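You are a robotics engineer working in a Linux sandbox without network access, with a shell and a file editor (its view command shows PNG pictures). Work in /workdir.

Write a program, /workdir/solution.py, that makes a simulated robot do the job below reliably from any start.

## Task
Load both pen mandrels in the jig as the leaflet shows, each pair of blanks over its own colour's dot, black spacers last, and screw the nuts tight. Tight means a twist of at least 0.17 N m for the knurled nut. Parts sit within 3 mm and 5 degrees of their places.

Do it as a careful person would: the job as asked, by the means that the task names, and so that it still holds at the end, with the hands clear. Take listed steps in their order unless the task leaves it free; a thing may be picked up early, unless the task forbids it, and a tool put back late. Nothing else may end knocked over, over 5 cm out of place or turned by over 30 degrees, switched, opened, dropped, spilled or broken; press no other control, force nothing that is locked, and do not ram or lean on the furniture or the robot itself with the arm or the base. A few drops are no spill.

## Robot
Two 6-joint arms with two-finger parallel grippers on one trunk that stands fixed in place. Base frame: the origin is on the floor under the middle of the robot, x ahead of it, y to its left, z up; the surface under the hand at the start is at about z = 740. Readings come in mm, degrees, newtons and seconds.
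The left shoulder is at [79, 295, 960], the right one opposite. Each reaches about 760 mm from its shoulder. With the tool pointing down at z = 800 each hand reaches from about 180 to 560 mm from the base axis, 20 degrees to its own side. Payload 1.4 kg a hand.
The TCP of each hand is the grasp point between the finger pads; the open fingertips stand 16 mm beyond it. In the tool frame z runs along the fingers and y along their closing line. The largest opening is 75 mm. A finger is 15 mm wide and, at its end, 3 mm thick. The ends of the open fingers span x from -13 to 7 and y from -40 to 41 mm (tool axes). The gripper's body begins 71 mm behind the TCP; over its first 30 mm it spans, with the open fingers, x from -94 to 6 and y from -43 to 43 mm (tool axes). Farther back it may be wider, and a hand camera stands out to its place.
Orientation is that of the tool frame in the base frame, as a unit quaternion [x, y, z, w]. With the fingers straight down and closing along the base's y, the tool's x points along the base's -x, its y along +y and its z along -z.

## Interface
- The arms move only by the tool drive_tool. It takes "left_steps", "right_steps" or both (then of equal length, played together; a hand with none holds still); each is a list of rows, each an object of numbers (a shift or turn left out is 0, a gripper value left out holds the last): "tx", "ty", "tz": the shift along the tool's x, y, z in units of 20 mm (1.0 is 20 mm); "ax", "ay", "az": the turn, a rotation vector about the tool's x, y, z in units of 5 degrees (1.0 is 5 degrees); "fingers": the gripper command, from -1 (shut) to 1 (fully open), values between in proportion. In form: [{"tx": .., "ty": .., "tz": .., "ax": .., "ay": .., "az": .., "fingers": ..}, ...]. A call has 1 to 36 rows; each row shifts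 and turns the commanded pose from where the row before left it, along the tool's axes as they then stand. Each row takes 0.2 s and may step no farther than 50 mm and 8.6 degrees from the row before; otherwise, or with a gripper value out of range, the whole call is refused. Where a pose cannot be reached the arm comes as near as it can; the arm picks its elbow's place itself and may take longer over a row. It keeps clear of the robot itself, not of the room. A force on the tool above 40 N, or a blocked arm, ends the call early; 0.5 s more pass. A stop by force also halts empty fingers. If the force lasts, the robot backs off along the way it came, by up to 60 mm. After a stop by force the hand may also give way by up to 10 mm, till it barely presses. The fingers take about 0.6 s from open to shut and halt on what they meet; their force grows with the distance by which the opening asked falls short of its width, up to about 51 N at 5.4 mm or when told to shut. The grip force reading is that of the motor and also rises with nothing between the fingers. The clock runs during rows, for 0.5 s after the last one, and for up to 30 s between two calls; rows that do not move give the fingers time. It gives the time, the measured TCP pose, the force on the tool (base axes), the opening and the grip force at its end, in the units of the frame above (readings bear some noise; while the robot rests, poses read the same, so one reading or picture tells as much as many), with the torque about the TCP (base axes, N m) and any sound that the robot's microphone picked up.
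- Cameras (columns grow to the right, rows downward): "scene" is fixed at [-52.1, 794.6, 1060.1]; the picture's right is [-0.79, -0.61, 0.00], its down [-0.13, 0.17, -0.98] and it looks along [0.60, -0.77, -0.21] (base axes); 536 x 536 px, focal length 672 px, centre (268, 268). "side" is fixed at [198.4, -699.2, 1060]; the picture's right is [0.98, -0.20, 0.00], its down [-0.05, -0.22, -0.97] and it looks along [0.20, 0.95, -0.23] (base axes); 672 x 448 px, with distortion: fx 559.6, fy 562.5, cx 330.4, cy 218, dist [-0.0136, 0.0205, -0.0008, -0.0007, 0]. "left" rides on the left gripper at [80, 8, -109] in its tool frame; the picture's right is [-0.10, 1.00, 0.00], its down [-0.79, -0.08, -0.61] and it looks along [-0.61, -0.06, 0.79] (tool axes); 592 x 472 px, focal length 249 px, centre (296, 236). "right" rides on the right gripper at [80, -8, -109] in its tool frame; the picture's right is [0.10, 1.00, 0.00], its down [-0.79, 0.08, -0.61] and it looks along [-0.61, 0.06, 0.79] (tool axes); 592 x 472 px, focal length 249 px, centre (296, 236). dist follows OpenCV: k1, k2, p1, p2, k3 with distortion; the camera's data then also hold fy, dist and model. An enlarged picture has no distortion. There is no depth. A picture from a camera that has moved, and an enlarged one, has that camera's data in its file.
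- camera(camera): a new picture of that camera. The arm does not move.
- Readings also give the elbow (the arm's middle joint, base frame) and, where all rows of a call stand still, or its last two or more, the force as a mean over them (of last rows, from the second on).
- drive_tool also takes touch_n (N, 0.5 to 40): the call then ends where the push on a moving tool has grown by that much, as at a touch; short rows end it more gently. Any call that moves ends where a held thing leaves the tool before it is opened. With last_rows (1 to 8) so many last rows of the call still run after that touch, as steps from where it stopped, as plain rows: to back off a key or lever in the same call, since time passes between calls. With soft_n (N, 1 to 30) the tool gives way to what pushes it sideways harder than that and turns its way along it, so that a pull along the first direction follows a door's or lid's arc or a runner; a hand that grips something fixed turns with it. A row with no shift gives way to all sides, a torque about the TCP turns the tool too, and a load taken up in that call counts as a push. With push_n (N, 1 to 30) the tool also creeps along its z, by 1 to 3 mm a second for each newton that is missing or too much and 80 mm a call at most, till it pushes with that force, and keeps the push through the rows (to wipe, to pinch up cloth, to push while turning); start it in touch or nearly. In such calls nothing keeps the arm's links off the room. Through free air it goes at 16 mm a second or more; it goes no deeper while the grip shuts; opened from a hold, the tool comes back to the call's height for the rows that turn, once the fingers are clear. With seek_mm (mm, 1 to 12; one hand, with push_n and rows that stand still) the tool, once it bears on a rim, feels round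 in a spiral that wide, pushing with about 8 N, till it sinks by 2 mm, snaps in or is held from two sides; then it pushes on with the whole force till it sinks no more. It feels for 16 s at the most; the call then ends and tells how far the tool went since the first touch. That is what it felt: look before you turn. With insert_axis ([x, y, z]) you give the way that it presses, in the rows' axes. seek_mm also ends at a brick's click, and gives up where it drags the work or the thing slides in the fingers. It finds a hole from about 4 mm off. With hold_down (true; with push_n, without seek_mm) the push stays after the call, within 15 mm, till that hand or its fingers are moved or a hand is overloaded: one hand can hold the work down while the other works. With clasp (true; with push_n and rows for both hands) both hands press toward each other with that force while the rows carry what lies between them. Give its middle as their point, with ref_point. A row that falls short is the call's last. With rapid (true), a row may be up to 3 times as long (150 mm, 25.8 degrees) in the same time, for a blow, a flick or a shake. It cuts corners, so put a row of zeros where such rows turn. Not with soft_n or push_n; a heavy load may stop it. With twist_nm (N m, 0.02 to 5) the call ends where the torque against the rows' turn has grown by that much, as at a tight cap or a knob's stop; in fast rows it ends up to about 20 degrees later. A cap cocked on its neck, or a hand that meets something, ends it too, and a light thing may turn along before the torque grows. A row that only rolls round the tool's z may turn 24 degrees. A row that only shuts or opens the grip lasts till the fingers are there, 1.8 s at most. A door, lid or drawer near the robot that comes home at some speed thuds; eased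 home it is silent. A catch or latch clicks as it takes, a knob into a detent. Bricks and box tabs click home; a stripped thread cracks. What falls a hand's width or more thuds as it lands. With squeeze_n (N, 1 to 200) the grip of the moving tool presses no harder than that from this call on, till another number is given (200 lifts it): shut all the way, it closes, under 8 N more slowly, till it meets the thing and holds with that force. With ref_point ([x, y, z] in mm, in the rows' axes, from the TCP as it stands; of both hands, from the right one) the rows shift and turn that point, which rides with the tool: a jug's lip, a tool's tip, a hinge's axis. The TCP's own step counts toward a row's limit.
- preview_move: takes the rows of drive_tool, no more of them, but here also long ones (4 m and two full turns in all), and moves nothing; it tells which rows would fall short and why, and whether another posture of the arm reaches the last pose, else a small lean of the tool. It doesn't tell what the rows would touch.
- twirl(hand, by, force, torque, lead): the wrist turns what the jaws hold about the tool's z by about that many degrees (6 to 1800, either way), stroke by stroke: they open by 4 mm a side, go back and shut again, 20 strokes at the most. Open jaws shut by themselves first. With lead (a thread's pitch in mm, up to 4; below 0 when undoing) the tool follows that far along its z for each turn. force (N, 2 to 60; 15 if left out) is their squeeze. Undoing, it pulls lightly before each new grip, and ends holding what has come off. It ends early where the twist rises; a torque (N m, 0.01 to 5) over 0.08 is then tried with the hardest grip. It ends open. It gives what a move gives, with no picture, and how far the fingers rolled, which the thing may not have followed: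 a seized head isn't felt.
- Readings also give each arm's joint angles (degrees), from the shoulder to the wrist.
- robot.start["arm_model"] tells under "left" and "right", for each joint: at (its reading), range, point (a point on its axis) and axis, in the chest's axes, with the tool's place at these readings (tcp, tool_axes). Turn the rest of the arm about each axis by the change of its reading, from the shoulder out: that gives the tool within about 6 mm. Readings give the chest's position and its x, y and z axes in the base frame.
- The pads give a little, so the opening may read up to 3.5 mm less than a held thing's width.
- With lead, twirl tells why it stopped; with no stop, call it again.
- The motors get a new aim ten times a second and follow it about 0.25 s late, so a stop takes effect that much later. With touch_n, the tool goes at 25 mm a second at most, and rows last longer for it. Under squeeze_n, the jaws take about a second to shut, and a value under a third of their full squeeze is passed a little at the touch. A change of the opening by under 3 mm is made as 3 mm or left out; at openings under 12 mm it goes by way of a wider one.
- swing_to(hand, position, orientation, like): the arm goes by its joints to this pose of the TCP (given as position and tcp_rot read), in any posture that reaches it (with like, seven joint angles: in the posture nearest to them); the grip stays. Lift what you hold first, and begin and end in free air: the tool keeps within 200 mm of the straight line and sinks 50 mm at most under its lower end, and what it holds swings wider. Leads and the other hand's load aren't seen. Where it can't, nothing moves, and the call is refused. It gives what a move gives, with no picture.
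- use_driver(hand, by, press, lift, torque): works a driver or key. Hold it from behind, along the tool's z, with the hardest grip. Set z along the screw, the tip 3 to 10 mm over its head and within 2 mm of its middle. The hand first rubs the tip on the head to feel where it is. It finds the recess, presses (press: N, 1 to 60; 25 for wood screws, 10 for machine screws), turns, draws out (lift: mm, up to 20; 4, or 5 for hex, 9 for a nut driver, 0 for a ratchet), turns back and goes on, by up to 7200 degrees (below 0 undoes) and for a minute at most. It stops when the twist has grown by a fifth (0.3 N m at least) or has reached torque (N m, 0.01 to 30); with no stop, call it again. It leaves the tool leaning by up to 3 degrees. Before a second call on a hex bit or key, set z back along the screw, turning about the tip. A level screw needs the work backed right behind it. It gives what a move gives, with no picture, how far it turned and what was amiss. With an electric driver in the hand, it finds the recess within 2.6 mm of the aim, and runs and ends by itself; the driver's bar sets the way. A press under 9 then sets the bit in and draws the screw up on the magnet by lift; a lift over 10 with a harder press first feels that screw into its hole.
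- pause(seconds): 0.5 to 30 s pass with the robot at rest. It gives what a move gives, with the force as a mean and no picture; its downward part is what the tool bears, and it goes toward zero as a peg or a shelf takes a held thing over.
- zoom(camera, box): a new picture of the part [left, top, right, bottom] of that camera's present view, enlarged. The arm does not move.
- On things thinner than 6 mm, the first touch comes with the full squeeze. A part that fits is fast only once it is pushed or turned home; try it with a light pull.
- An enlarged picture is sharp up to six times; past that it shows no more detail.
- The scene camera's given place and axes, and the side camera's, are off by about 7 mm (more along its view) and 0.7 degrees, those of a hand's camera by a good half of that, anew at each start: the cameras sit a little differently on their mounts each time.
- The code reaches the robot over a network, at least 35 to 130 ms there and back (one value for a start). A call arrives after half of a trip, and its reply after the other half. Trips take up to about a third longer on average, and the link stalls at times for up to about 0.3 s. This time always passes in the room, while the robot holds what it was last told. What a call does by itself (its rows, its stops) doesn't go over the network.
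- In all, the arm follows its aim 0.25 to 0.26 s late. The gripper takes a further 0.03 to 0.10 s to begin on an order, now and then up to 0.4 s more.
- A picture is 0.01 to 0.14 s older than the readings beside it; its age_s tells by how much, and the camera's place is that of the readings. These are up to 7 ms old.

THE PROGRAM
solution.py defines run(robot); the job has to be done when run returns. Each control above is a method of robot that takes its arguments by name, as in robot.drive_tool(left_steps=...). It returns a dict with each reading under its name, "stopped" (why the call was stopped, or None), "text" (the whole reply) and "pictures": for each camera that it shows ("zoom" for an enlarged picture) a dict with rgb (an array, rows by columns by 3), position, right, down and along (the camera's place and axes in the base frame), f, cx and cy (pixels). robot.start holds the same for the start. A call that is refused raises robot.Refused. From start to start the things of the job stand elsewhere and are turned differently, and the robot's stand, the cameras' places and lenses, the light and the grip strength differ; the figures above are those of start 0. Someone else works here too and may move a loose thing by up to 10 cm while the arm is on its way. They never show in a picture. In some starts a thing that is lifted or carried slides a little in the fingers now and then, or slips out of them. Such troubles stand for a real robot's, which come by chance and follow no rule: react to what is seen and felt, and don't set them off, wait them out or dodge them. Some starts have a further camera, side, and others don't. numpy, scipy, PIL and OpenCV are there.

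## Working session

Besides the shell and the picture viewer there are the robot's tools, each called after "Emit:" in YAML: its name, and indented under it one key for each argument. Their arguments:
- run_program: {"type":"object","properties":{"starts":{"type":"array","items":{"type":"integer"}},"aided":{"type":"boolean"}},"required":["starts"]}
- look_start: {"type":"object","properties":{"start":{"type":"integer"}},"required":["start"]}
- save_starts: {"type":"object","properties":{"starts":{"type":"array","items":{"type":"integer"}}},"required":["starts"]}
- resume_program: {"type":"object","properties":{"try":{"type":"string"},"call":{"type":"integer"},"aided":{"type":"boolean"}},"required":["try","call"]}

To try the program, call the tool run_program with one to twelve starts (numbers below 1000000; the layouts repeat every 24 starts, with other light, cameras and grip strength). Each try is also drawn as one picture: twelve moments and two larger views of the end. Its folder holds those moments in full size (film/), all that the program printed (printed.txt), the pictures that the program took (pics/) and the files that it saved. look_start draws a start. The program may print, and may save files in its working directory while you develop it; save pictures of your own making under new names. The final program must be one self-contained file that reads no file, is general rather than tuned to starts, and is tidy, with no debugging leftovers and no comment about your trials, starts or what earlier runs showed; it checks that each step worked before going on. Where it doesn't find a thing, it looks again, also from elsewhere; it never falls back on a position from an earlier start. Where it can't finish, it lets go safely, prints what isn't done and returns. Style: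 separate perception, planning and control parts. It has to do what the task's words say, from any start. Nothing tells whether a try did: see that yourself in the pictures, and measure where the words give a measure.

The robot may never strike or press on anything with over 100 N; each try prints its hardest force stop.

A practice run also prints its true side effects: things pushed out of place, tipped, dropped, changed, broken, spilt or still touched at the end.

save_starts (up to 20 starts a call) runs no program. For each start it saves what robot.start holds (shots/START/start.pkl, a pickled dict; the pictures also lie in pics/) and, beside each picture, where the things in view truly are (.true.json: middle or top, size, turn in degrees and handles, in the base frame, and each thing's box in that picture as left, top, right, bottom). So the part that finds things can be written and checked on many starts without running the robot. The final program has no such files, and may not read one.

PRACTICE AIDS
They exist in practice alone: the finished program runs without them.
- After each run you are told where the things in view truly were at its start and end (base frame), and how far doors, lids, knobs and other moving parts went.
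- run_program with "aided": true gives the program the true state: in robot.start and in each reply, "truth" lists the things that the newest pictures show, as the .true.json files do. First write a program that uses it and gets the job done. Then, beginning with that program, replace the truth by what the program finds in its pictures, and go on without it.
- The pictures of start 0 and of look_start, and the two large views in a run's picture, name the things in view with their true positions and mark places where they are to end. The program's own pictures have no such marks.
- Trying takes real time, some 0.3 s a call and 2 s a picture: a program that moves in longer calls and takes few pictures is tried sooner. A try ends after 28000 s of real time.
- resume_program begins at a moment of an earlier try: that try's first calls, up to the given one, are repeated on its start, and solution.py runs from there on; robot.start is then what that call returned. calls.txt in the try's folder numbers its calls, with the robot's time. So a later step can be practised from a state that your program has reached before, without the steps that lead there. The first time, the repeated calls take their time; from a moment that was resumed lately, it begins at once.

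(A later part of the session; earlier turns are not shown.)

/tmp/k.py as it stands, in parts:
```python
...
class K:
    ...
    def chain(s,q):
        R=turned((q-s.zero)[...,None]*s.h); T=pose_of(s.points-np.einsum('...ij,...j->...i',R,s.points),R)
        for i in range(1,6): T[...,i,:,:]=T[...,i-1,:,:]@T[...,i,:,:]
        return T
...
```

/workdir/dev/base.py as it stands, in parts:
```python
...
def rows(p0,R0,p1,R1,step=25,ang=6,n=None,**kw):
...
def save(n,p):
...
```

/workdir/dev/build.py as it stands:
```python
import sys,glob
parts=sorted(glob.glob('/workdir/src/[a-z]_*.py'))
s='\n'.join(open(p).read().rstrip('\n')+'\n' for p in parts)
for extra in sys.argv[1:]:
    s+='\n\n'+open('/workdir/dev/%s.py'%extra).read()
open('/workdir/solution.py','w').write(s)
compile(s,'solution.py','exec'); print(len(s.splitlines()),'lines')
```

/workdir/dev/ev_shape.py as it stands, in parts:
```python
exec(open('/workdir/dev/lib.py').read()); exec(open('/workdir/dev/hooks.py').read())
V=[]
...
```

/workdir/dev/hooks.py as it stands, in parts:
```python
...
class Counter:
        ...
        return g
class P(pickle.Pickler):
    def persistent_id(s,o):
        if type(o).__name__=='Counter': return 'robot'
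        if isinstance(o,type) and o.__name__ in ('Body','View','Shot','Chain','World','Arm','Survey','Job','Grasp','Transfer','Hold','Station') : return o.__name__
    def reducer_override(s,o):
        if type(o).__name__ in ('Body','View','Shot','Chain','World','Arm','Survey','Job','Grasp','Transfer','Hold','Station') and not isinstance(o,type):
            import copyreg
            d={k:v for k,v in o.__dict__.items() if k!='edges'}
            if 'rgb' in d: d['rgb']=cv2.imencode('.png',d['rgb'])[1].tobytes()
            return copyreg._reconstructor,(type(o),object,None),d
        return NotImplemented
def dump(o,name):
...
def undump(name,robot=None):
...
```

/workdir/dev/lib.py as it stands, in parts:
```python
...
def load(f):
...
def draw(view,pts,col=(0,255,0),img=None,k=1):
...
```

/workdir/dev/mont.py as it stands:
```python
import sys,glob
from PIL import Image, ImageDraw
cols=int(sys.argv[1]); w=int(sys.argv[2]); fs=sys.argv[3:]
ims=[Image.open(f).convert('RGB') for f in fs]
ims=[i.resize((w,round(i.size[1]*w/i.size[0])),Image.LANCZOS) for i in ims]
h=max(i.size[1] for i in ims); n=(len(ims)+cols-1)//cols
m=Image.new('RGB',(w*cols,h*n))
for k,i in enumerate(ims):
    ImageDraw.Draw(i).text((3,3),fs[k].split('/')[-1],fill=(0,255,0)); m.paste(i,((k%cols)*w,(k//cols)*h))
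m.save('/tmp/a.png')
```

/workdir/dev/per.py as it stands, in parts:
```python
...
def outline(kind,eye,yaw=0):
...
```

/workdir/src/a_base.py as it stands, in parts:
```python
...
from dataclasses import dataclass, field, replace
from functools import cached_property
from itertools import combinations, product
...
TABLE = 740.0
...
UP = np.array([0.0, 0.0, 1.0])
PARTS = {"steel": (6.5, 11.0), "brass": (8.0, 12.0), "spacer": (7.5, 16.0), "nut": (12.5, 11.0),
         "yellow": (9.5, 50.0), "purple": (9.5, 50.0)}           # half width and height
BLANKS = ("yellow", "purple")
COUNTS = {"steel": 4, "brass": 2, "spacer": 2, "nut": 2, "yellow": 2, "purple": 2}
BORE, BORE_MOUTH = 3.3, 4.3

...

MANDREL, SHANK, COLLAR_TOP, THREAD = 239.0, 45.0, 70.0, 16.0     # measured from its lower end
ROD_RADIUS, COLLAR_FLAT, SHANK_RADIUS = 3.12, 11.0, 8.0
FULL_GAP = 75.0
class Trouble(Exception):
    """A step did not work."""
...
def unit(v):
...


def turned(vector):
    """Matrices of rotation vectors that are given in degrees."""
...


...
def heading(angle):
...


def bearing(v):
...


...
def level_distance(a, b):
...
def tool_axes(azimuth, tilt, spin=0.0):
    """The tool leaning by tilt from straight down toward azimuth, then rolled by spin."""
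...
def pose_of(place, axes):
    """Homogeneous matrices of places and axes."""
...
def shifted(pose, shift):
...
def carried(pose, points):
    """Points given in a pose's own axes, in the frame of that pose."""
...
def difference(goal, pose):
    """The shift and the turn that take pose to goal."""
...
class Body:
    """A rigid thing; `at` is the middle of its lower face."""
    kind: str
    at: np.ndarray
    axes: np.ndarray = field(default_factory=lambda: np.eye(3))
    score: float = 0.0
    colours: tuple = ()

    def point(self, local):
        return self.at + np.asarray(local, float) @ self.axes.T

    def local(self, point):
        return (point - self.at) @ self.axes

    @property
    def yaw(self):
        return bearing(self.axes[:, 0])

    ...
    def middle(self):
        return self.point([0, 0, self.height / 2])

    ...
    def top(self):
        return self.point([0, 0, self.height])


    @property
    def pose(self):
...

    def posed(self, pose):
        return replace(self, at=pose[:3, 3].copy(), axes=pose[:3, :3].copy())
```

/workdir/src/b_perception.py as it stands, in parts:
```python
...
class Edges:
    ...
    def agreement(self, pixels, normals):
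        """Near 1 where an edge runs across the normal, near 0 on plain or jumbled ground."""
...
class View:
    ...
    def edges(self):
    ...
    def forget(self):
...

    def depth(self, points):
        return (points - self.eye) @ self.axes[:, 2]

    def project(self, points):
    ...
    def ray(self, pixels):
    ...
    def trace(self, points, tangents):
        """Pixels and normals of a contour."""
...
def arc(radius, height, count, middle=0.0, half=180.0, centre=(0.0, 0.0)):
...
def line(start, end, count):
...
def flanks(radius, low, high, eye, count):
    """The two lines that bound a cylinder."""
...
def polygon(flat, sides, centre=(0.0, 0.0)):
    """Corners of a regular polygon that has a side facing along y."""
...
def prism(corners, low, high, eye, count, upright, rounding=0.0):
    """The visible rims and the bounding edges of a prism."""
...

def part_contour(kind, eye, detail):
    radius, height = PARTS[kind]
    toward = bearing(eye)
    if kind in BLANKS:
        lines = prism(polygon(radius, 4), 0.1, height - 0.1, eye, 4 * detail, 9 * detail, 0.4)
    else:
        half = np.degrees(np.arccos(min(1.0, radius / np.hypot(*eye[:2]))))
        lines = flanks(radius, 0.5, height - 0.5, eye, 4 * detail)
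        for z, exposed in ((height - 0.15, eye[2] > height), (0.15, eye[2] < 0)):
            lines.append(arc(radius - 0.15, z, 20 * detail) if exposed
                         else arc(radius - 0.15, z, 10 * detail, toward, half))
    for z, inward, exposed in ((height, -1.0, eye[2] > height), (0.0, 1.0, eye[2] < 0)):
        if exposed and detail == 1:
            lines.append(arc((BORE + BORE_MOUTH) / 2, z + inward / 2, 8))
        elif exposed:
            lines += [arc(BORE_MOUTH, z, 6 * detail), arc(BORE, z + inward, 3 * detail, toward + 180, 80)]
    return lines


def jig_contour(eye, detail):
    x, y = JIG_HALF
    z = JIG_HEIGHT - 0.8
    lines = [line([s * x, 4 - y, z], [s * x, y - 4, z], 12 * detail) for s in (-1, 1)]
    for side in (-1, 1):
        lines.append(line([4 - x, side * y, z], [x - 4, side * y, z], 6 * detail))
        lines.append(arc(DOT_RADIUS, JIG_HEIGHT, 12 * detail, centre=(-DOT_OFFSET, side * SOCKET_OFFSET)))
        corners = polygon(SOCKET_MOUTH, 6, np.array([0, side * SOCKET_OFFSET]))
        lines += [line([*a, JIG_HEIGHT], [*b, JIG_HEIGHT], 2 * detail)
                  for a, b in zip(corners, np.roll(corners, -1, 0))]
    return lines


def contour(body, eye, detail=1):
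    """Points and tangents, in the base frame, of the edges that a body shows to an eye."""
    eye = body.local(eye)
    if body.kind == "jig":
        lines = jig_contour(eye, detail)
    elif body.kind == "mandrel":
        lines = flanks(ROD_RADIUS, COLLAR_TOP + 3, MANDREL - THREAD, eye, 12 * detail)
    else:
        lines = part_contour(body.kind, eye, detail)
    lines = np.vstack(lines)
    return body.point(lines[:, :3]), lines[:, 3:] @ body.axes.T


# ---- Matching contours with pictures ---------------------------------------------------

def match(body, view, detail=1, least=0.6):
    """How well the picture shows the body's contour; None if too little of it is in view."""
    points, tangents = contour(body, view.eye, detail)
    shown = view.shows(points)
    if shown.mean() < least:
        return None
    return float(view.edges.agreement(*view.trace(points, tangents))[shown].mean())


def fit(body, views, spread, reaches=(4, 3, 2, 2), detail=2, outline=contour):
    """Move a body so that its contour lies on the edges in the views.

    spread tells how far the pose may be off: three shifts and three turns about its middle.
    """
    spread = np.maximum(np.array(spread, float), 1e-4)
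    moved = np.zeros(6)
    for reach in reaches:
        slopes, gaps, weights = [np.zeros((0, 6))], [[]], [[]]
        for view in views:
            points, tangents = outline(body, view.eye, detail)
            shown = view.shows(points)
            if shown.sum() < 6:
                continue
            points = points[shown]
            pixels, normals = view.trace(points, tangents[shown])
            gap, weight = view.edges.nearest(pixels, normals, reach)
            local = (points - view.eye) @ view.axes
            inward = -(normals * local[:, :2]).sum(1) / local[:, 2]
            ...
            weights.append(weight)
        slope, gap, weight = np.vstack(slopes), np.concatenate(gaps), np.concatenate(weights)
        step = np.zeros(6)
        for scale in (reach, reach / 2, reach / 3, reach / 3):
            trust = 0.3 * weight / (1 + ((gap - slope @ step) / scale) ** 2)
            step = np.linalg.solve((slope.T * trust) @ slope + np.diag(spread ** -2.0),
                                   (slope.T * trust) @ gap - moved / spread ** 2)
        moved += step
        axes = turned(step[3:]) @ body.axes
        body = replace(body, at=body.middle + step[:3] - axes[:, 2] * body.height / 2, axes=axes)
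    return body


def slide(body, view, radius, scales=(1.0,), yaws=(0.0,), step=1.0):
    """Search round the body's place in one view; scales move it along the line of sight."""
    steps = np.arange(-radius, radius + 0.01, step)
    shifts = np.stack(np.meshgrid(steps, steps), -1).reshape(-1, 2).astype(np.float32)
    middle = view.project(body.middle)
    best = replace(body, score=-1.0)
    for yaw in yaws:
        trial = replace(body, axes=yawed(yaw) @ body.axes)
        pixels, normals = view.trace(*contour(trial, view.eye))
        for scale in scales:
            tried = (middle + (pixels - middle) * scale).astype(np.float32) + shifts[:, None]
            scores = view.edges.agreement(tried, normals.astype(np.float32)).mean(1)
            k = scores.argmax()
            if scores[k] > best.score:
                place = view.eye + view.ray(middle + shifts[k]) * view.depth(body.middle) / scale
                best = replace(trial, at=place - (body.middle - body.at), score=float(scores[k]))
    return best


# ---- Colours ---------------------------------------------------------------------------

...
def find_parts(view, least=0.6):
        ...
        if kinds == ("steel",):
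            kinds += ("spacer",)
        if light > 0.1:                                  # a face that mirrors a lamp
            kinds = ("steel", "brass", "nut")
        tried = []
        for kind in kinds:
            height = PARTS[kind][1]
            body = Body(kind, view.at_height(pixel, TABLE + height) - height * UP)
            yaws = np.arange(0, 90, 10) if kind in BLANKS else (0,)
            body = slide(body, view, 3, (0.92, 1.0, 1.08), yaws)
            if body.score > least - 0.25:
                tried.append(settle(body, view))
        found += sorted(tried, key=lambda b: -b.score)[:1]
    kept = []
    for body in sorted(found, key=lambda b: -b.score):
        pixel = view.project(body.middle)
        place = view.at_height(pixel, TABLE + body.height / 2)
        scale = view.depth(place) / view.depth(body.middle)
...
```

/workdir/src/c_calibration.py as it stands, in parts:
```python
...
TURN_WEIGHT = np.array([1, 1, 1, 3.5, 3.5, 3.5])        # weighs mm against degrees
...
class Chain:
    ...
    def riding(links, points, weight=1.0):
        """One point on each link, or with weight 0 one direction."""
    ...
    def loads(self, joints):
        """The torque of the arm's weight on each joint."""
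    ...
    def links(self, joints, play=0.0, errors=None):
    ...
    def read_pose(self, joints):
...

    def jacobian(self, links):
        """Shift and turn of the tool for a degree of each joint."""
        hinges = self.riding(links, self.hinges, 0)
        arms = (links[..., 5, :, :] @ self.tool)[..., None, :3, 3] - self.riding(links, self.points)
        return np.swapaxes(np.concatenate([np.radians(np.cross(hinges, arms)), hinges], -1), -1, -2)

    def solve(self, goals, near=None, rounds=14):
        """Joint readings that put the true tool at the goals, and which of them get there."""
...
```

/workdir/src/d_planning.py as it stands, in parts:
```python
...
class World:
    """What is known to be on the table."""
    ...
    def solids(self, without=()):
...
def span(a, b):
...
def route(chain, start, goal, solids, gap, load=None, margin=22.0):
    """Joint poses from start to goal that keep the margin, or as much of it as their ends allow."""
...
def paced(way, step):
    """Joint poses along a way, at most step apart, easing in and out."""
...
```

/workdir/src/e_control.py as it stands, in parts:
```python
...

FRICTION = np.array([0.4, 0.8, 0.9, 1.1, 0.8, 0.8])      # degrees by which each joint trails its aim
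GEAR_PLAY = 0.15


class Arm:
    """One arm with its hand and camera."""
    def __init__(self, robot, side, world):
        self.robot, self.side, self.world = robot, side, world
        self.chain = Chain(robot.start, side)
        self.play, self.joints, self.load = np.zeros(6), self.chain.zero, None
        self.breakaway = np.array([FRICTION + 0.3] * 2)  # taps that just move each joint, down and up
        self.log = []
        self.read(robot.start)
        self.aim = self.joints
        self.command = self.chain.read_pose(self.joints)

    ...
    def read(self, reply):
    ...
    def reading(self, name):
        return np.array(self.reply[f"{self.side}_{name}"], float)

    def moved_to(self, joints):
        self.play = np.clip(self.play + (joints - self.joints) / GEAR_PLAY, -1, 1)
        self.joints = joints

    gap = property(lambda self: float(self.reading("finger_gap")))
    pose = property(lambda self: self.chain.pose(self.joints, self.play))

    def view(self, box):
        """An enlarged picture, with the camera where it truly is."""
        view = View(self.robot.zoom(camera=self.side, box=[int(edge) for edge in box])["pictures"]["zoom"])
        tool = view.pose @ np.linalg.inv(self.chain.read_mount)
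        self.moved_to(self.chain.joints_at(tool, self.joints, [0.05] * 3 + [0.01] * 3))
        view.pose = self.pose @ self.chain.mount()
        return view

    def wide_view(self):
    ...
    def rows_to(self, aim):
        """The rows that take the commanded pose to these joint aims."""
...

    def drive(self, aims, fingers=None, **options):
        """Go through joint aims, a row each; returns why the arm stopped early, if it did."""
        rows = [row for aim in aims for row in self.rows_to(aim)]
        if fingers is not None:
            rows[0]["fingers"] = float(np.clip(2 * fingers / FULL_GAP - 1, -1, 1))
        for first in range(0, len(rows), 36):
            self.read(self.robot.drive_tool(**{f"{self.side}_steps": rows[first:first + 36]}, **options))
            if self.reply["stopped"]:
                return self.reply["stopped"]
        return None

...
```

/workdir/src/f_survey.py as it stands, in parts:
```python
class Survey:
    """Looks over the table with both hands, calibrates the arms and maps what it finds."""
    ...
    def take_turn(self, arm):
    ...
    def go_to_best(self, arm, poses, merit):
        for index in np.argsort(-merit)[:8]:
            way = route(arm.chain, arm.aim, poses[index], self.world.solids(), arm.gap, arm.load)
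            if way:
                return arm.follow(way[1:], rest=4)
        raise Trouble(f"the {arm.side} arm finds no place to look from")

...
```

View /tmp/a.png

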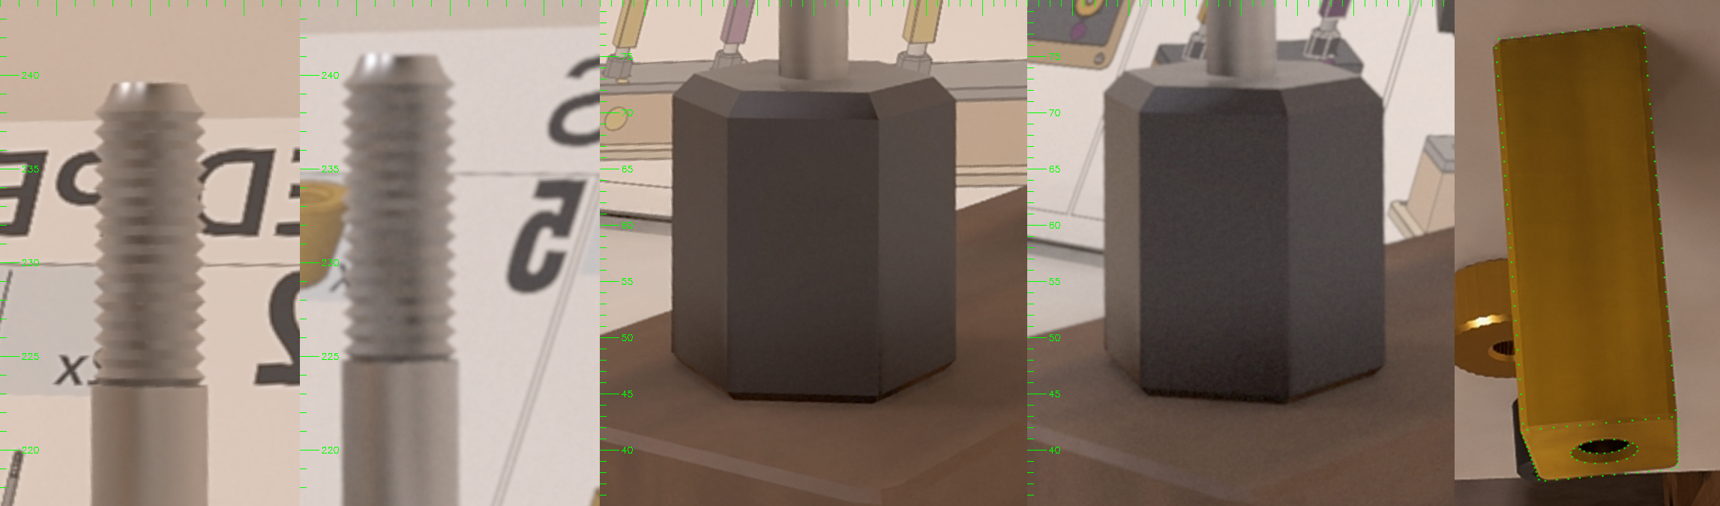

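```bash
cd /workdir && python3 - <<'E'
import re
def sub(path,a,b,n=1):
    s=open(path).read(); assert a in s,(path,a); open(path,'w').write(s.replace(a,b,n))
A='src/a_base.py'
sub(A,'BORE, BORE_MOUTH = 3.3, 4.3','CHAMFERS = {"steel": 0.45, "brass": 0.5, "spacer": 0.5, "nut": 0.9}\nBORE, BORE_MOUTH = 3.3, 4.15')
sub(A,'MANDREL, SHANK, COLLAR_TOP, THREAD = 239.0, 45.0, 70.0, 16.0     # measured from its lower end','MANDREL, SHANK, COLLAR_TOP = 240.0, 46.0, 72.0                   # measured from its lower end\nTHREAD, PITCH = 16.15, 1.27')
sub(A,'''        return self.point([0, 0, self.height])


''','''        return self.point([0, 0, self.height])

''')
B='src/b_perception.py'
sub(B,'''    def depth(self, points):''','''    def reduced(self, share):
        """The same view with fewer pixels."""
        small, size = copy(self), np.round(self.size * share).astype(int)
        small.forget()
        small.rgb, small.mask = cv2.resize(self.rgb, size, interpolation=cv2.INTER_AREA), None
        small.focal, small.centre = self.focal * size[0] / self.size[0], (self.centre + 0.5) * size / self.size - 0.5
        return small

    def depth(self, points):''')
s=open(B).read()
i,j=s.index('def part_contour'),s.index('def jig_contour')
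s=s[:i]+'''def rims(profile, eye, count):
    """The edges of a turned shape that face the eye; its profile runs outward, up and inward."""
    faces, lines = unit(np.diff(profile, axis=0)), []
    for corner, pair in zip(profile[1:], zip(faces, faces[1:])):
        ring = arc(*corner, count)
        sight = unit(eye - ring[:, :3])
        outward = sight[:, 0] * ring[:, 4] - sight[:, 1] * ring[:, 3]
        lines.append(ring[np.maximum(*[rise * outward - run * sight[:, 2] for run, rise in pair]) > 0.03])
    return lines


def outer_lines(profile, eye, count):
    """The lines that bound a slender turned shape on both sides."""
    side = unit(np.cross(UP, eye))
    return [line(sign * r * side + low * UP, sign * s * side + high * UP, count)
            for (r, low), (s, high) in zip(profile, profile[1:]) for sign in (-1, 1)]


def part_contour(kind, eye, detail):
    radius, height = PARTS[kind]
    toward = bearing(eye)
    if kind in BLANKS:
        lines = prism(polygon(radius, 4), 0.1, height - 0.1, eye, 4 * detail, 9 * detail, 0.4)
    elif detail > 2:
        inner, low, high = radius - CHAMFERS[kind], CHAMFERS[kind], height - CHAMFERS[kind]
        lines = flanks(radius, low, high, eye, 4 * detail) + rims(
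            [(0, 0), (inner, 0), (radius, low), (radius, high), (inner, height), (0, height)], eye, 16 * detail)
    else:
        half = np.degrees(np.arccos(min(1.0, radius / np.hypot(*eye[:2]))))
        lines = flanks(radius, 0.5, height - 0.5, eye, 4 * detail)
        for z, exposed in ((height - 0.15, eye[2] > height), (0.15, eye[2] < 0)):
            lines.append(arc(radius - 0.15, z, 20 * detail) if exposed
                         else arc(radius - 0.15, z, 10 * detail, toward, half))
    for z, inward in ((height, -0.85), (0.0, 0.85)):
        steepness = (z - eye[2]) * np.sign(inward) / np.hypot(*eye[:2])
        if steepness > 0.04 and detail == 1:
            lines.append(arc((BORE + BORE_MOUTH) / 2, z + inward / 2, 8))
        elif steepness > 0.04:
            lines += [arc(BORE_MOUTH, z, 6 * detail)] + [arc(BORE, z + inward, 3 * detail, toward + 180, 70)] * int(steepness > 0.2)
    return lines


def tip_contour(eye, detail, bare):
    """The upper end of a mandrel, down to the height bare."""
    shoulder = MANDREL - THREAD
    thread = [(2.4 if k % 2 else 3.0, shoulder + (k + 1) * PITCH / 2) for k in range(23)]
    lines = outer_lines(thread, eye, 1) + outer_lines([thread[-1], (1.9, MANDREL)], eye, detail)
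    lines += rims([thread[-1], (1.9, MANDREL), (0, MANDREL)], eye, 8 * detail)
    lines.append(arc(ROD_RADIUS, shoulder, 3 * detail, bearing(eye), 70))
    if bare < shoulder - 3:
        lines += flanks(ROD_RADIUS, bare, shoulder, eye, int((shoulder - bare) * detail / 3))
    return lines


def collar_contour(eye, detail):
    """A mandrel's hexagon with a piece of its rod."""
    corners, lines = polygon(COLLAR_FLAT, 6), flanks(ROD_RADIUS, COLLAR_TOP + 2, COLLAR_TOP + 24, eye, 5 * detail)
    lines += prism(corners, SHANK + 0.5, COLLAR_TOP - 2, eye, 2 * detail, 6 * detail)
    return lines + [edge for edge in prism(corners * 0.84, COLLAR_TOP - 0.1, COLLAR_TOP, eye, 2 * detail, 1)
                    if len(edge) > 1 and edge[0, 2] > COLLAR_TOP - 0.05]


'''+s[j:]
i,j=s.index('def contour'),s.index('# ---- Matching contours')
s=s[:i]+'''def whole(body, eye, detail):
    if body.kind == "jig":
        return jig_contour(eye, detail)
    if body.kind == "mandrel":
        return flanks(ROD_RADIUS, COLLAR_TOP + 3, MANDREL - THREAD, eye, 12 * detail)
    return part_contour(body.kind, eye, detail)


def contour(body, eye, detail=1):
    """Points and tangents, in the base frame, of the edges that a body shows to an eye."""
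    eye = body.local(eye)
    lines = np.vstack(body.feature(eye, detail) if body.feature else whole(body, eye, detail))
    return body.point(lines[:, :3]), lines[:, 3:] @ body.axes.T


'''+s[j:]
s=s.replace('detail=2, outline=contour):','detail=2):').replace('outline(body, view.eye, detail)','contour(body, view.eye, detail)')
s=s.replace('''    moved = np.zeros(6)
    for reach in reaches:
''','''    moved = np.zeros(6)
    for reach in reaches:
''')
s=s.replace('''        axes = turned(step[3:]) @ body.axes
        body = replace(body, at=body.middle + step[:3] - axes[:, 2] * body.height / 2, axes=axes)
''','''        body = body.moved(step[:3], step[3:])
''')
i,j=s.index('def slide'),s.index('# ---- Colours')
s=s[:i]+'''def slide(body, view, radius, scales=(1.0,), turns=((0, 0, 0),), detail=1):
    """Search radius pixels round the body's place in one view; scales move it along the line of sight."""
    steps = np.arange(-int(radius), int(radius) + 1)
    shifts = np.stack(np.meshgrid(steps, steps), -1).reshape(-1, 2).astype(np.float32)
    middle = view.project(body.middle)
    best = replace(body, score=-1.0)
    for turn in turns:
        trial = body.moved(0.0, turn)
        pixels, normals = view.trace(*contour(trial, view.eye, detail))
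        for scale in scales:
            tried = (middle + (pixels - middle) * scale).astype(np.float32) + shifts[:, None]
            scores = view.edges.agreement(tried, normals.astype(np.float32)).mean(1)
            k = scores.argmax()
            if scores[k] > best.score:
                place = view.eye + view.ray(middle + shifts[k]) * view.depth(body.middle) / scale
                best = replace(trial.moved(place - body.middle), score=float(scores[k]))
    return best


def locate(body, view, radius, turning=(0, 0, 0), grain=2.5):
    """Find a body in a close view, within radius mm and a turn either way; grain is in pixels per mm."""
    depth, turning = view.depth(body.middle), np.array(turning, float)
    turns = np.linspace(-turning, turning, 1 + 2 * int(np.linalg.norm(turning) / 3))
    coarse = view.reduced(min(1.0, grain * depth / view.focal))
    body = slide(body, coarse, radius * coarse.focal / depth, (0.97, 1.0, 1.03), turns if len(turns) > 1 else 0 * turns, 2)
    spread = [3, 3, 3, *np.abs(turning) / 2]
    body = fit(fit(body, [coarse], spread, (2, 2), 2), [view], spread, (4, 3, 2, 2), 3)
    body.score = match(body, view, 3, 0.5) or 0.0
    return body


def certainty(body, view, across=0.25, along=1.2):
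    """The weight of a body's place as one view gives it: sure across the line of sight, less so along it."""
    sight = unit(body.middle - view.eye)
    return np.eye(3) / across ** 2 + np.outer(sight, sight) * (along ** -2 - across ** -2)


def combined(fixes):
    """The last of several (body, weight) findings, moved to the place that fits them all."""
    place = np.linalg.solve(sum(weight for _, weight in fixes), sum(weight @ body.middle for body, weight in fixes))
    return fixes[-1][0].moved(place - fixes[-1][0].middle)


'''+s[j:]
s=s.replace('''            yaws = np.arange(0, 90, 10) if kind in BLANKS else (0,)
            body = slide(body, view, 3, (0.92, 1.0, 1.08), yaws)''','''            body = slide(body, view, 3, (0.92, 1.0, 1.08), np.outer(range(0, 90 if kind in BLANKS else 1, 10), UP))''')
open(B,'w').write(s)
sub(A,'''    colours: tuple = ()
''','''    colours: tuple = ()
    feature: object = None                               # the piece of it that is looked for, if not all
    pivot: float = None                                  # the height of that piece
''')
sub(A,'return self.point([0, 0, self.height / 2])','return self.point([0, 0, self.height / 2 if self.pivot is None else self.pivot])')
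sub(A,'''    def posed(self, pose):''','''    def moved(self, shift, turn=(0, 0, 0)):
        """A copy that is shifted, and turned about its middle."""
        turn = turned(turn)
        return replace(self, at=self.middle + shift + turn @ (self.at - self.middle), axes=turn @ self.axes)

    def posed(self, pose):''')
sub(A,'from functools import cached_property','from functools import cached_property, partial')
E
cat > /tmp/v.py <<'E'
exec(open('/workdir/dev/lib.py').read()); exec(open('/workdir/dev/hooks.py').read())
V1=undump('runs/014_start1/log.pkl')[1]; V7=undump('runs/014_start7/log.pkl')[1]
res={}; t=time.time(); n=0
for V in (V1,V7):
  for i,(b,v,*_) in enumerate(V):
    if b.kind=='mandrel':
        if v.eye[2]-b.middle[2]>50: c=replace(b,feature=partial(tip_contour,bare=205),pivot=232); f=locate(c,v,8,grain=5); k='tip'
        else: c=replace(b,feature=collar_contour,pivot=60); f=locate(c,v,8,(0,0,30)); k='collar'
        Image.fromarray(draw(v,contour(f,v.eye,3)[0],k=1)).save('/tmp/m_%02d.png'%n); n+=1
    else: c=b; f=locate(b,v,9,(0,0,4*(b.kind in BLANKS))); k=b.kind
    d=f.middle-c.middle; r=unit((b.at-v.eye)*[1,1,0]); res.setdefault(k,[]).append('%.1f/%.1f/%.1f(%d%s)'%(d@r,np.cross(r,d)[2],d[2],f.score*100,' %.0f'%(f.yaw-c.yaw) if k=='collar' else ''))
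for k,r in res.items(): print(k,' '.join(r[:5]+r[-8:]))
print((time.time()-t)/125)
E
python3 /tmp/v.py; python3 dev/mont.py 4 400 /tmp/m_0[0246].png /tmp/m_1[0268].png
```

```text
yellow 1.7/0.1/-0.3(84) 0.7/0.9/0.1(84) 0.5/0.9/0.3(85) 0.5/0.2/0.3(84) -0.5/1.3/-0.9(89) -0.6/0.1/-1.2(90) 0.8/-2.3/-0.8(91) -0.8/3.2/-0.3(90) 3.1/2.1/-0.3(90) -0.7/0.0/0.3(81) 2.6/0.9/-0.5(88) -1.9/0.6/0.7(84) 2.0/1.4/-0.2(83)
nut 0.6/-1.0/-0.1(77) -0.7/-2.3/-0.7(37) 0.9/-2.3/-0.4(73) 0.8/-0.7/-0.8(74) -0.4/1.7/-0.8(78) 2.2/2.9/-1.4(76) 2.1/3.2/-1.4(76) 0.8/-2.1/-1.5(71) 0.6/-0.0/-1.3(78) -0.4/0.0/0.3(74) -0.5/-0.4/0.2(77) -0.3/0.7/0.1(72) 0.2/1.5/0.0(71)
spacer 1.5/-3.3/-0.1(90) 1.1/0.0/0.1(90) 0.6/0.6/0.5(90) -0.3/-2.3/-0.1(92) -0.4/1.1/-0.6(89) 0.4/-2.3/-0.9(90) -0.2/0.4/-1.1(89) 2.4/-2.8/2.3(88) 1.4/-0.6/0.2(90) -0.5/-2.0/0.6(90) -0.5/-1.9/0.8(91) -1.6/-0.7/0.7(90) -0.9/1.1/0.4(89)
brass 0.1/1.2/0.3(91) -0.0/-2.0/-0.1(92) 0.5/-2.6/0.1(91) 0.6/-0.6/0.2(89) -0.3/1.0/-0.3(94) 0.4/1.9/-0.5(93) 0.3/1.9/-0.4(94) 1.7/-4.5/0.6(86) 1.7/-5.0/0.8(85) 3.6/3.4/5.5(8) 5.7/1.0/6.4(1) -2.7/1.9/0.1(92) -2.8/1.1/0.2(93)
steel -0.6/-2.2/0.2(85) -0.4/-2.4/-0.1(85) -1.1/-1.6/0.4(84) -1.3/-1.8/0.9(84) -1.3/-0.7/1.0(80) -1.8/-1.1/0.6(84) -1.2/1.1/0.7(84) -1.2/1.7/0.5(87) -1.1/1.1/0.4(86) -1.5/1.0/0.8(82) -1.7/2.1/0.3(81) 3.5/-0.4/-7.3(11) 0.7/1.8/8.1(9)
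purple 1.4/-2.0/-0.1(86) 0.9/-1.4/-0.1(88) 2.6/-1.8/-1.0(86) 5.0/-8.0/2.5(81) -6.0/-6.7/8.8(14) 2.3/-1.2/-0.5(91) 1.3/0.7/-0.4(92) 2.4/-1.7/-1.9(81) 0.9/-0.3/-1.7(75) -0.9/0.0/-0.4(74) -0.4/0.1/-0.3(82) 0.3/1.4/-0.1(75) -0.4/-0.4/-0.4(73)
tip 6.7/-1.4/-2.1(53) 1.3/-0.2/-1.6(52) -0.5/0.5/-0.6(42) 7.4/-0.5/-0.4(54) 6.3/0.6/-2.2(50) -0.4/-2.8/1.0(39) -1.7/-4.4/4.8(42) 3.6/-2.9/-1.1(48) 2.5/0.3/-1.7(53) -3.8/-0.6/-0.8(43) 0.2/4.0/-2.9(47) -2.0/1.2/0.2(52) 4.0/2.2/-0.2(54)
collar 0.9/-0.4/1.2(76 -1) -0.6/-0.4/1.3(74 0) 1.2/1.2/1.1(72 -0) 1.2/0.5/0.4(66 -359) -4.7/-2.8/1.7(68 4) 0.9/-0.4/1.2(76 -1) -0.6/-0.4/1.3(74 0) 1.2/1.2/1.1(72 -0) 1.2/0.5/0.4(66 -359) -4.7/-2.8/1.7(68 4) -5.6/0.3/1.7(71 3) -4.3/0.9/2.1(74 2)
0.08596404647827148
```

View /tmp/a.png

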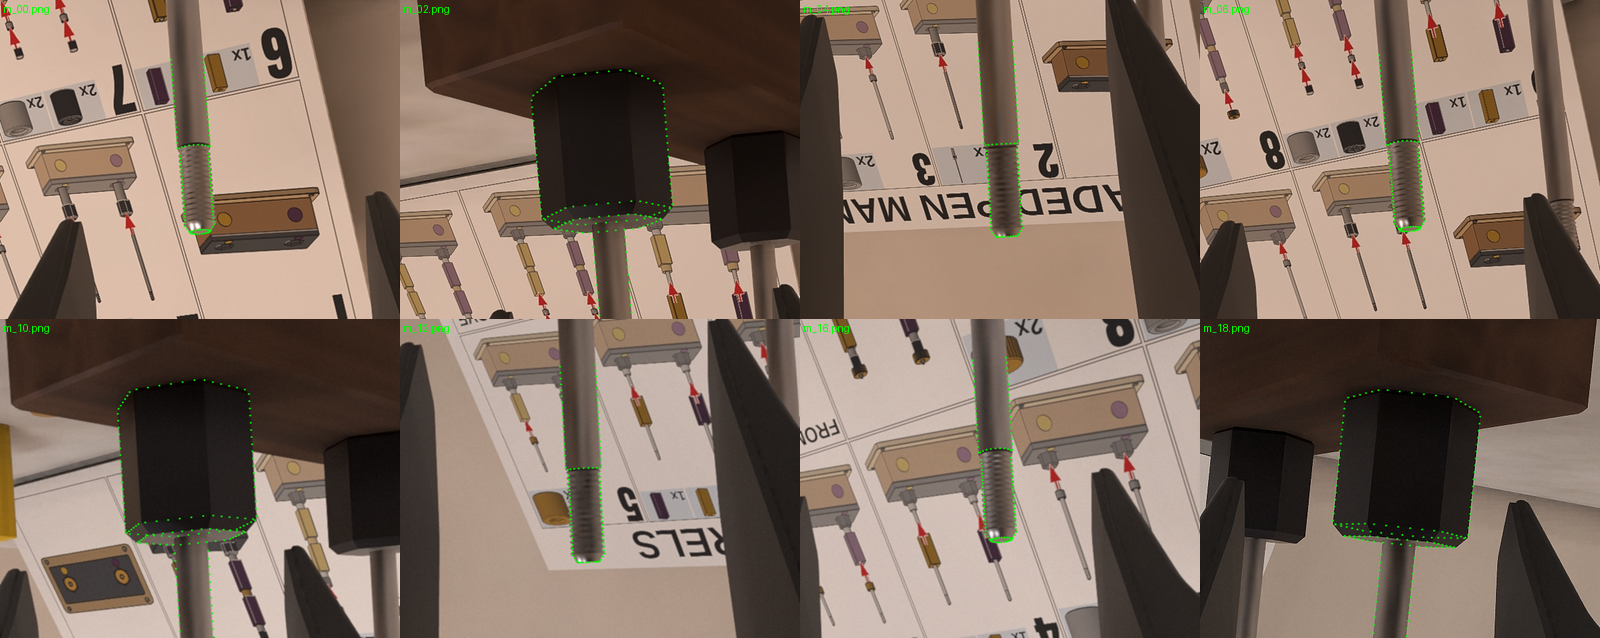

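```bash
cd /workdir && python3 - <<'E'
def sub(path,a,b,n=1):
    s=open(path).read(); assert a in s,(path,a); open(path,'w').write(s.replace(a,b,n))
E_='src/e_control.py'; s=open(E_).read()
s=s.replace('''FRICTION = np.array([0.4, 0.8, 0.9, 1.1, 0.8, 0.8])      # degrees by which each joint trails its aim
GEAR_PLAY = 0.15
''','''# Degrees by which each joint trails its aim: without load, for each N m of load, and to one side.
FRICTION = np.array([0.43, 0.45, 1.05, 0.8, 0.65, 0.67])
LOAD_FRICTION = np.array([0, 0.095, 0, 0.25, 0, 0])
BIAS = np.array([0.15, -0.25, -0.3, 0.1, 0.07, 0.07])
STICTION = np.array([0.3, 0.5, 0.3, 0.3, 0.3, 0.3])
TAP_GAIN = np.array([0.36, 0.3, 0.38, 0.38, 0.38, 0.38])   # how far a joint follows a tap of one row
GEAR_PLAY = 0.15
''')
s=s.replace('''        self.breakaway = np.array([FRICTION + 0.3] * 2)  # taps that just move each joint, down and up
        self.log = []
''','''        self.stiction = np.array([STICTION] * 2)         # downward and upward, as last felt
        self.bias = BIAS.copy()
''')
s=s.replace('''    pose = property(lambda self: self.chain.pose(self.joints, self.play))
''','''    pose = property(lambda self: self.chain.pose(self.joints, self.play))
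    held = property(lambda self: self.load.posed(self.pose @ self.load.pose))
''')
i=s.index('    def drive(')
s=s[:i]+'''    def drive(self, aims, **options):
        """Go through joint aims, a row each."""
        self.send([row for aim in aims for row in self.rows_to(aim)], **options)

    def send(self, rows, **options):
        for first in range(0, len(rows), 36):
            self.read(self.robot.drive_tool(**{f"{self.side}_steps": rows[first:first + 36]}, **options))
            stopped = self.reply["stopped"] or any("out of reach" in key for key in self.reply) and "out of reach"
            if stopped:
                self.rebase()
                raise Trouble(f"the {self.side} arm was stopped: {stopped}")

    def rebase(self):
        """Make the commanded pose the one where the arm stands."""
        self.aim, self.command = self.joints, self.chain.read_pose(self.joints)
        try:
            self.read(self.robot.swing_to(hand=self.side, position=self.command[:3, 3].tolist(),
                                          orientation=Rotation.from_matrix(self.command[:3, :3]).as_quat().tolist()))
        except self.robot.Refused:
            pass

    def friction(self, joints):
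        return FRICTION + LOAD_FRICTION * np.abs(self.chain.loads(joints))

    def glide(self, way, rest=2, **options):
        """Go through joint poses, a row each, with aims that lead them by the friction."""
        way = np.vstack([way] + [way[-1]] * rest)
        bands, before, aims = self.friction(way), self.joints, []
        lead = np.clip((self.aim - self.bias - before) / bands[0], -1, 1)
        for joints, band in zip(way, bands):
            lead, before = np.clip(lead + (joints - before) / 0.15, -1, 1), joints
            aims.append(joints + self.bias + lead * band)
        self.drive(aims, **options)

    def tap(self, wanted):
        """Move the joints by small angles: a short, strong aim breaks their friction."""
        before, way = self.joints, np.sign(wanted)
        index = (way > 0).astype(int), np.arange(6)
        middle = before + wanted + self.bias
        kick = way * (self.friction(before) + self.stiction[index]) + wanted / TAP_GAIN
        self.drive([before + self.bias, before + self.bias + kick, middle, middle], rapid=True)
        short = (np.abs(wanted) - (self.joints - before) * way) * np.abs(way)
        stuck = (short > 0.85 * np.abs(wanted)) & (way != 0)
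        self.stiction[index] = np.clip(self.stiction[index] + 0.1 * stuck + np.clip(short, -0.25, 0.1) / 2, -0.3, 1.5)

    def miss(self, goal, point=(0, 0, 0)):
        """The shift of a point of the tool, and the turn, that would take the tool to the goal."""
        offset = pose_of(point, np.eye(3))
        return difference(goal @ offset, self.pose @ offset)

    def settle(self, goal, level, upright, turn=1.0, point=(0, 0, 0), tries=16):
        """Bring the tool within these tolerances of the goal; tells whether that was reached."""
        allowed = np.array([level, level, upright, turn, turn, turn])
        for _ in range(tries):
            miss = self.miss(goal, point) / allowed
            if np.linalg.norm(miss) < 1:
                return True
            slope = self.chain.jacobian(self.chain.links(self.joints), point) / allowed[:, None]
            effects = np.linalg.norm(slope, axis=0)
            wanted = np.linalg.solve(slope.T @ slope + np.diag(0.03 * effects ** 2 + 0.3), slope.T @ miss)
            if np.abs(wanted).max() > 1.0:
                self.follow([self.reach(goal)], 12)
            else:
                worth = np.abs(wanted) * effects
                self.tap(np.clip(wanted, -0.5, 0.5) * (worth > min(0.3, worth.max() / 2)))
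        return np.linalg.norm(self.miss(goal, point) / allowed) < 1

    def follow(self, way, step=45.0, rest=2):
        self.glide(paced([self.joints, *way], step), rest)

    def straight(self, *goals, step=9.0, **options):
        """Move the tool along straight lines through these poses."""
        pose, poses = self.pose, []
        for goal in goals:
            change = difference(goal, pose)
            count = int(np.linalg.norm(change * TURN_WEIGHT) / step) + 2
            shares = np.linspace(0, 1, count + 1)[1:, None]
            poses += list(pose_of(pose[:3, 3] + shares * change[:3], turned(shares * change[3:]) @ pose[:3, :3]))
            pose = goal
        way, reached = self.chain.solve(np.array(poses), self.joints)
        if not reached.all():
            raise Trouble(f"the {self.side} arm can't go straight to its goal")
        self.glide(way, **options)

    def travel(self, goal, without=()):
        way = route(self.chain, self.joints, goal, self.world.solids(without), self.gap, self.load)
        if way is None:
            raise Trouble(f"the {self.side} arm has no free way")
        self.follow(way[1:])

    def reach(self, pose):
        """Joint readings for a pose near the present one, or else in the usual posture."""
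        for near in (self.joints, None)[::1 if level_distance(pose[:3, 3], self.pose[:3, 3]) < 100 else -1]:
            joints, reached = self.chain.solve(pose, near)
            if reached:
                return joints
        raise Trouble(f"the {self.side} arm can't reach its goal")

    def rise(self):
        """From the start, straight up to over the tallest thing."""
        place = self.pose[:3, 3] * [1, 1, 0] + (TABLE + 312) * UP
        axes = tool_axes(bearing(place - self.chain.points[0]), 22)
        self.follow([self.chain.solve(pose_of(place, axes), self.joints)[0]])

    def park(self):
        """Out of the other arm's way."""
        outward = np.sign(self.chain.points[0, 1]) * 60
        place = self.chain.points[0] * [1, 1, 0] + 290 * heading(outward) + (TABLE + 315) * UP
        goal = self.chain.solve(pose_of(place, tool_axes(outward, 20)))[0]
        if span(goal, self.joints) > 60:
            self.travel(goal)

    # ---- Fingers

    def open(self, gap=FULL_GAP):
        self.load = None
        self.send([{"fingers": 2 * min(gap / FULL_GAP, 1.0) - 1}, {}])

    def shut(self, force):
        self.send([{"fingers": -1.0}, {}], squeeze_n=force)
'''
open(E_,'w').write(s)
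C='src/c_calibration.py'
sub(C,'''    def jacobian(self, links):
        """Shift and turn of the tool for a degree of each joint."""''','''    def jacobian(self, links, point=(0, 0, 0)):
        """Shift of a point of the tool, and its turn, for a degree of each joint."""''')
sub(C,"arms = (links[..., 5, :, :] @ self.tool)[..., None, :3, 3] - self.riding(links, self.points)","arms = carried(links[..., 5, :, :] @ self.tool, np.array([point], float)) - self.riding(links, self.points)")
sub('src/f_survey.py','route(arm.chain, arm.aim,','route(arm.chain, arm.joints,')
H='dev/hooks.py'; s=open(H).read()
s=s.replace("('Body','View','Shot','Chain','World','Arm','Survey','Job','Grasp','Transfer','Hold','Station')","NAMES").replace("class P(","NAMES=('Body','View','Shot','Chain','World','Arm','Survey','Job','Transfer','Grip','Stack','Worker','Lookout')\nclass P(")
s=s.replace("        if isinstance(o,type) and","        if type(o).__name__=='function' and o.__name__ in globals(): return o.__name__\n        if isinstance(o,type) and")
open(H,'w').write(s)
E
cat > dev/x_survey.py <<'E'
def run(robot):
    robot=Counter(robot); world=World(); arms=[Arm(robot,s,world) for s in ('left','right')]; S=Survey(arms,world); t=time.process_time()
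    try: S.run()
    except Exception: traceback.print_exc()
    dump(S,'survey.pkl'); print('shots',len(S.shots),'bodies',len(world.bodies),'calls',robot.n,'t',robot.t,'cpu %.0f'%(time.process_time()-t))
    arm=arms[0]; rng=np.random.default_rng(0); log=[]
    for arm in arms:
        S.take_turn(arm); s=np.sign(arm.chain.points[0,1])
        for r,z,tilt in ((330,1050,30),(450,1040,45),(560,1040,52)):
            T=pose_of(arm.chain.points[0]*[1,1,0]+heading(-s*25)*r+z*UP,tool_axes(-s*25,tilt)); arm.travel(arm.reach(T)); out=[arm.miss(T)[:3].round(1)]
            for k in range(5):
                G=shifted(T,rng.normal(size=3)*12); arm.straight(G); m=arm.miss(G); n=robot.n; ok=arm.settle(G,.5,1.5); out.append('%.1f/%.1f:%d%s'%(np.hypot(*m[:2]),m[2],robot.n-n,'' if ok else '!'))
            print(arm.side[0],r,*out)
        print(arm.stiction.ravel().round(1))
E
python3 dev/build.py hooks x_survey
```

```text
1668 lines
```

Emit:
run_program:
  starts: [0,2]

```text
start 0: the program ran to its end; ended at 457 s after 241 calls; force stops 0; side effects: none; picture: runs/017_start0/film.png
truly, at the start (base frame, mm): pen mandrel middle [486.0, 350.0, 871.0], turned -90.0 degrees; steel bushing middle [390.0, 17.0, 745.0], turned -148.0 degrees; purple pen blank middle [404.0, 116.0, 765.0], turned -113.0 degrees; brass bushing middle [403.0, -38.0, 746.0], turned -87.0 degrees; purple pen blank middle [300.0, 341.0, 765.0], turned -142.0 degrees; steel bushing middle [318.0, -14.0, 745.0], turned 45.0 degrees; black spacer middle [289.0, -52.0, 748.0], turned -99.0 degrees; pen mandrel middle [554.0, 350.0, 871.0], turned -90.0 degrees; steel bushing middle [366.0, -24.0, 745.0], turned 74.0 degrees; yellow pen blank middle [395.0, 262.0, 765.0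], turned 150.0 degrees; brass bushing middle [395.0, 177.0, 746.0], turned -77.0 degrees; yellow pen blank middle [338.0, 39.0, 765.0], turned -7.0 degrees; steel bushing middle [334.0, 80.0, 745.0], turned -108.0 degrees; black spacer middle [454.0, -39.0, 748.0], turned -95.0 degrees; knurled nut middle [298.0, -175.0, 745.0], turned 119.0 degrees; knurled nut middle [407.0, -80.0, 745.0], turned -141.0 degrees
truly, at the end (base frame, mm): pen mandrel middle [486.0, 350.0, 871.0], turned -90.0 degrees; steel bushing middle [390.0, 17.0, 745.0], turned -148.0 degrees; purple pen blank middle [404.0, 116.0, 765.0], turned -113.0 degrees; brass bushing middle [403.0, -38.0, 746.0], turned -87.0 degrees; purple pen blank middle [300.0, 341.0, 765.0], turned -142.0 degrees; steel bushing middle [318.0, -14.0, 745.0], turned 45.0 degrees; black spacer middle [289.0, -52.0, 748.0], turned -99.0 degrees; pen mandrel middle [554.0, 350.0, 871.0], turned -90.0 degrees; steel bushing middle [366.0, -24.0, 745.0], turned 74.0 degrees; yellow pen blank middle [395.0, 262.0, 765.0], turned 150.0 degrees; brass bushing middle [395.0, 177.0, 746.0], turned -77.0 degrees; yellow pen blank middle [338.0, 39.0, 765.0], turned -7.0 degrees; steel bushing middle [334.0, 80.0, 745.0], turned -108.0 degrees; black spacer middle [454.0, -39.0, 748.0], turned -95.0 degrees; knurled nut middle [298.0, -175.0, 745.0], turned 119.0 degrees; knurled nut middle [407.0, -80.0, 745.0], turned -141.0 degrees
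shots 20 bodies 18 calls 71 t 177.4 cpu 19
l 330 [ 0.6  1.5 -1.4] 1.1/-1.9:9 2.2/-2.6:2 1.5/-2.6:4 2.5/-2.1:5 1.2/-0.7:1
l 450 [ 1.6  1.5 -0.6] 1.7/-0.6:2 1.1/-1.0:8 3.0/-2.0:2 2.7/-0.6:4 2.3/-1.3:3
l 560 [ 1.2  3.4 -1.2] 2.9/-0.3:4 2.2/-2.0:3 3.0/-0.2:6 2.7/-1.0:4 3.2/2.1:3
[ 1.   1.5  0.4  0.8  0.5  0.7 -0.2  0.8  1.1  0.1  0.7  0.4]
r 330 [ 0.8 -1.  -0.7] 1.6/-1.5:3 1.2/-0.9:6 0.9/-1.6:3 0.2/-1.6:1 1.7/-1.0:5
r 450 [ 1.1 -1.8 -0.5] 1.9/2.2:4 2.3/-2.1:11 1.5/-1.2:4 2.0/-0.6:6 2.5/-0.6:2
r 560 [ 1.  -1.1 -0.2] 1.3/0.2:4 2.4/-0.1:6 2.0/2.7:3 1.4/0.7:10 3.5/-1.8:5
[ 1.1  1.2  0.5  0.3  0.5  0.4 -0.3  0.9  0.8 -0.1  0.2  0.2]

start 2: the program ran to its end; ended at 543 s after 310 calls; force stops 0; side effects: none; picture: runs/017_start2/film.png
truly, at the start (base frame, mm): pen mandrel middle [436.0, 250.0, 871.0], turned -90.0 degrees; steel bushing middle [307.0, -233.0, 745.0], turned -101.0 degrees; purple pen blank middle [306.0, 4.0, 765.0], turned -99.0 degrees; brass bushing middle [552.0, 95.0, 746.0], turned -155.0 degrees; purple pen blank middle [369.0, 164.0, 765.0], turned -127.0 degrees; steel bushing middle [313.0, 54.0, 745.0], turned 170.0 degrees; black spacer middle [245.0, -203.0, 748.0], turned 44.0 degrees; pen mandrel middle [504.0, 250.0, 871.0], turned -90.0 degrees; steel bushing middle [597.0, -10.0, 745.0], turned 73.0 degrees; yellow pen blank middle [236.0, 223.0, 765.0], turned 7.0 degrees; brass bushing middle [429.0, -140.0, 746.0], turned -136.0 degrees; yellow pen blank middle [295.0, 164.0, 765.0], turned 106.0 degrees; steel bushing middle [523.0, -44.0, 745.0], turned 120.0 degrees; black spacer middle [351.0, -213.0, 748.0], turned 166.0 degrees; knurled nut middle [308.0, -171.0, 745.0], turned -172.0 degrees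; knurled nut middle [560.0, -227.0, 745.0], turned -99.0 degrees
truly, at the end (base frame, mm): pen mandrel middle [436.0, 250.0, 871.0], turned -90.0 degrees; steel bushing middle [307.0, -233.0, 745.0], turned -101.0 degrees; purple pen blank middle [306.0, 4.0, 765.0], turned -99.0 degrees; brass bushing middle [552.0, 95.0, 746.0], turned -155.0 degrees; purple pen blank middle [369.0, 164.0, 765.0], turned -127.0 degrees; steel bushing middle [313.0, 54.0, 745.0], turned 170.0 degrees; black spacer middle [245.0, -203.0, 748.0], turned 44.0 degrees; pen mandrel middle [504.0, 250.0, 871.0], turned -90.0 degrees; steel bushing middle [597.0, -10.0, 745.0], turned 73.0 degrees; yellow pen blank middle [236.0, 223.0, 765.0], turned 7.0 degrees; brass bushing middle [429.0, -140.0, 746.0], turned -136.0 degrees; yellow pen blank middle [295.0, 164.0, 765.0], turned 106.0 degrees; steel bushing middle [523.0, -44.0, 745.0], turned 120.0 degrees; black spacer middle [351.0, -213.0, 748.0], turned 166.0 degrees; knurled nut middle [308.0, -171.0, 745.0], turned -172.0 degrees; knurled nut middle [560.0, -227.0, 745.0], turned -99.0 degrees
shots 20 bodies 18 calls 70 t 176.4 cpu 19
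l 330 [0.8 1.1 0. ] 1.4/-0.3:10 1.1/-2.2:6 0.8/-1.5:3 0.8/-0.9:4 0.8/-0.2:3
l 450 [ 0.9  1.3 -1.3] 1.4/-0.1:5 2.9/0.3:4 1.5/0.8:4 2.6/1.4:12 2.5/1.5:12
l 560 [ 1.   3.3 -2.4] 1.7/0.7:6 2.5/0.1:4 0.2/1.8:8 2.1/-0.4:13 3.3/0.8:2
[ 0.9  0.6  0.6  0.1  0.5  0.3  0.2  1.  -0.   0.   0.5  0.5]
r 330 [  4.    1.  -11.1] 3.1/-1.9:7 3.2/-2.4:2 1.3/-1.3:8 1.9/-1.6:5 3.0/-3.3:8
r 450 [ 2.3  0.3 -2.5] 4.9/1.5:5 1.8/-1.0:8 3.4/-1.2:4 1.3/-1.8:5 5.2/-0.0:4
r 560 [ 1.8  1.3 -0.9] 1.2/2.8:15 2.8/0.1:3 4.0/1.3:13 2.1/2.2:4 3.6/-0.2:16!
[ 1.3  0.1  1.1 -0.2  0.8  0.9  0.3  1.3 -0.3  0.1  0.1  0.1]
```

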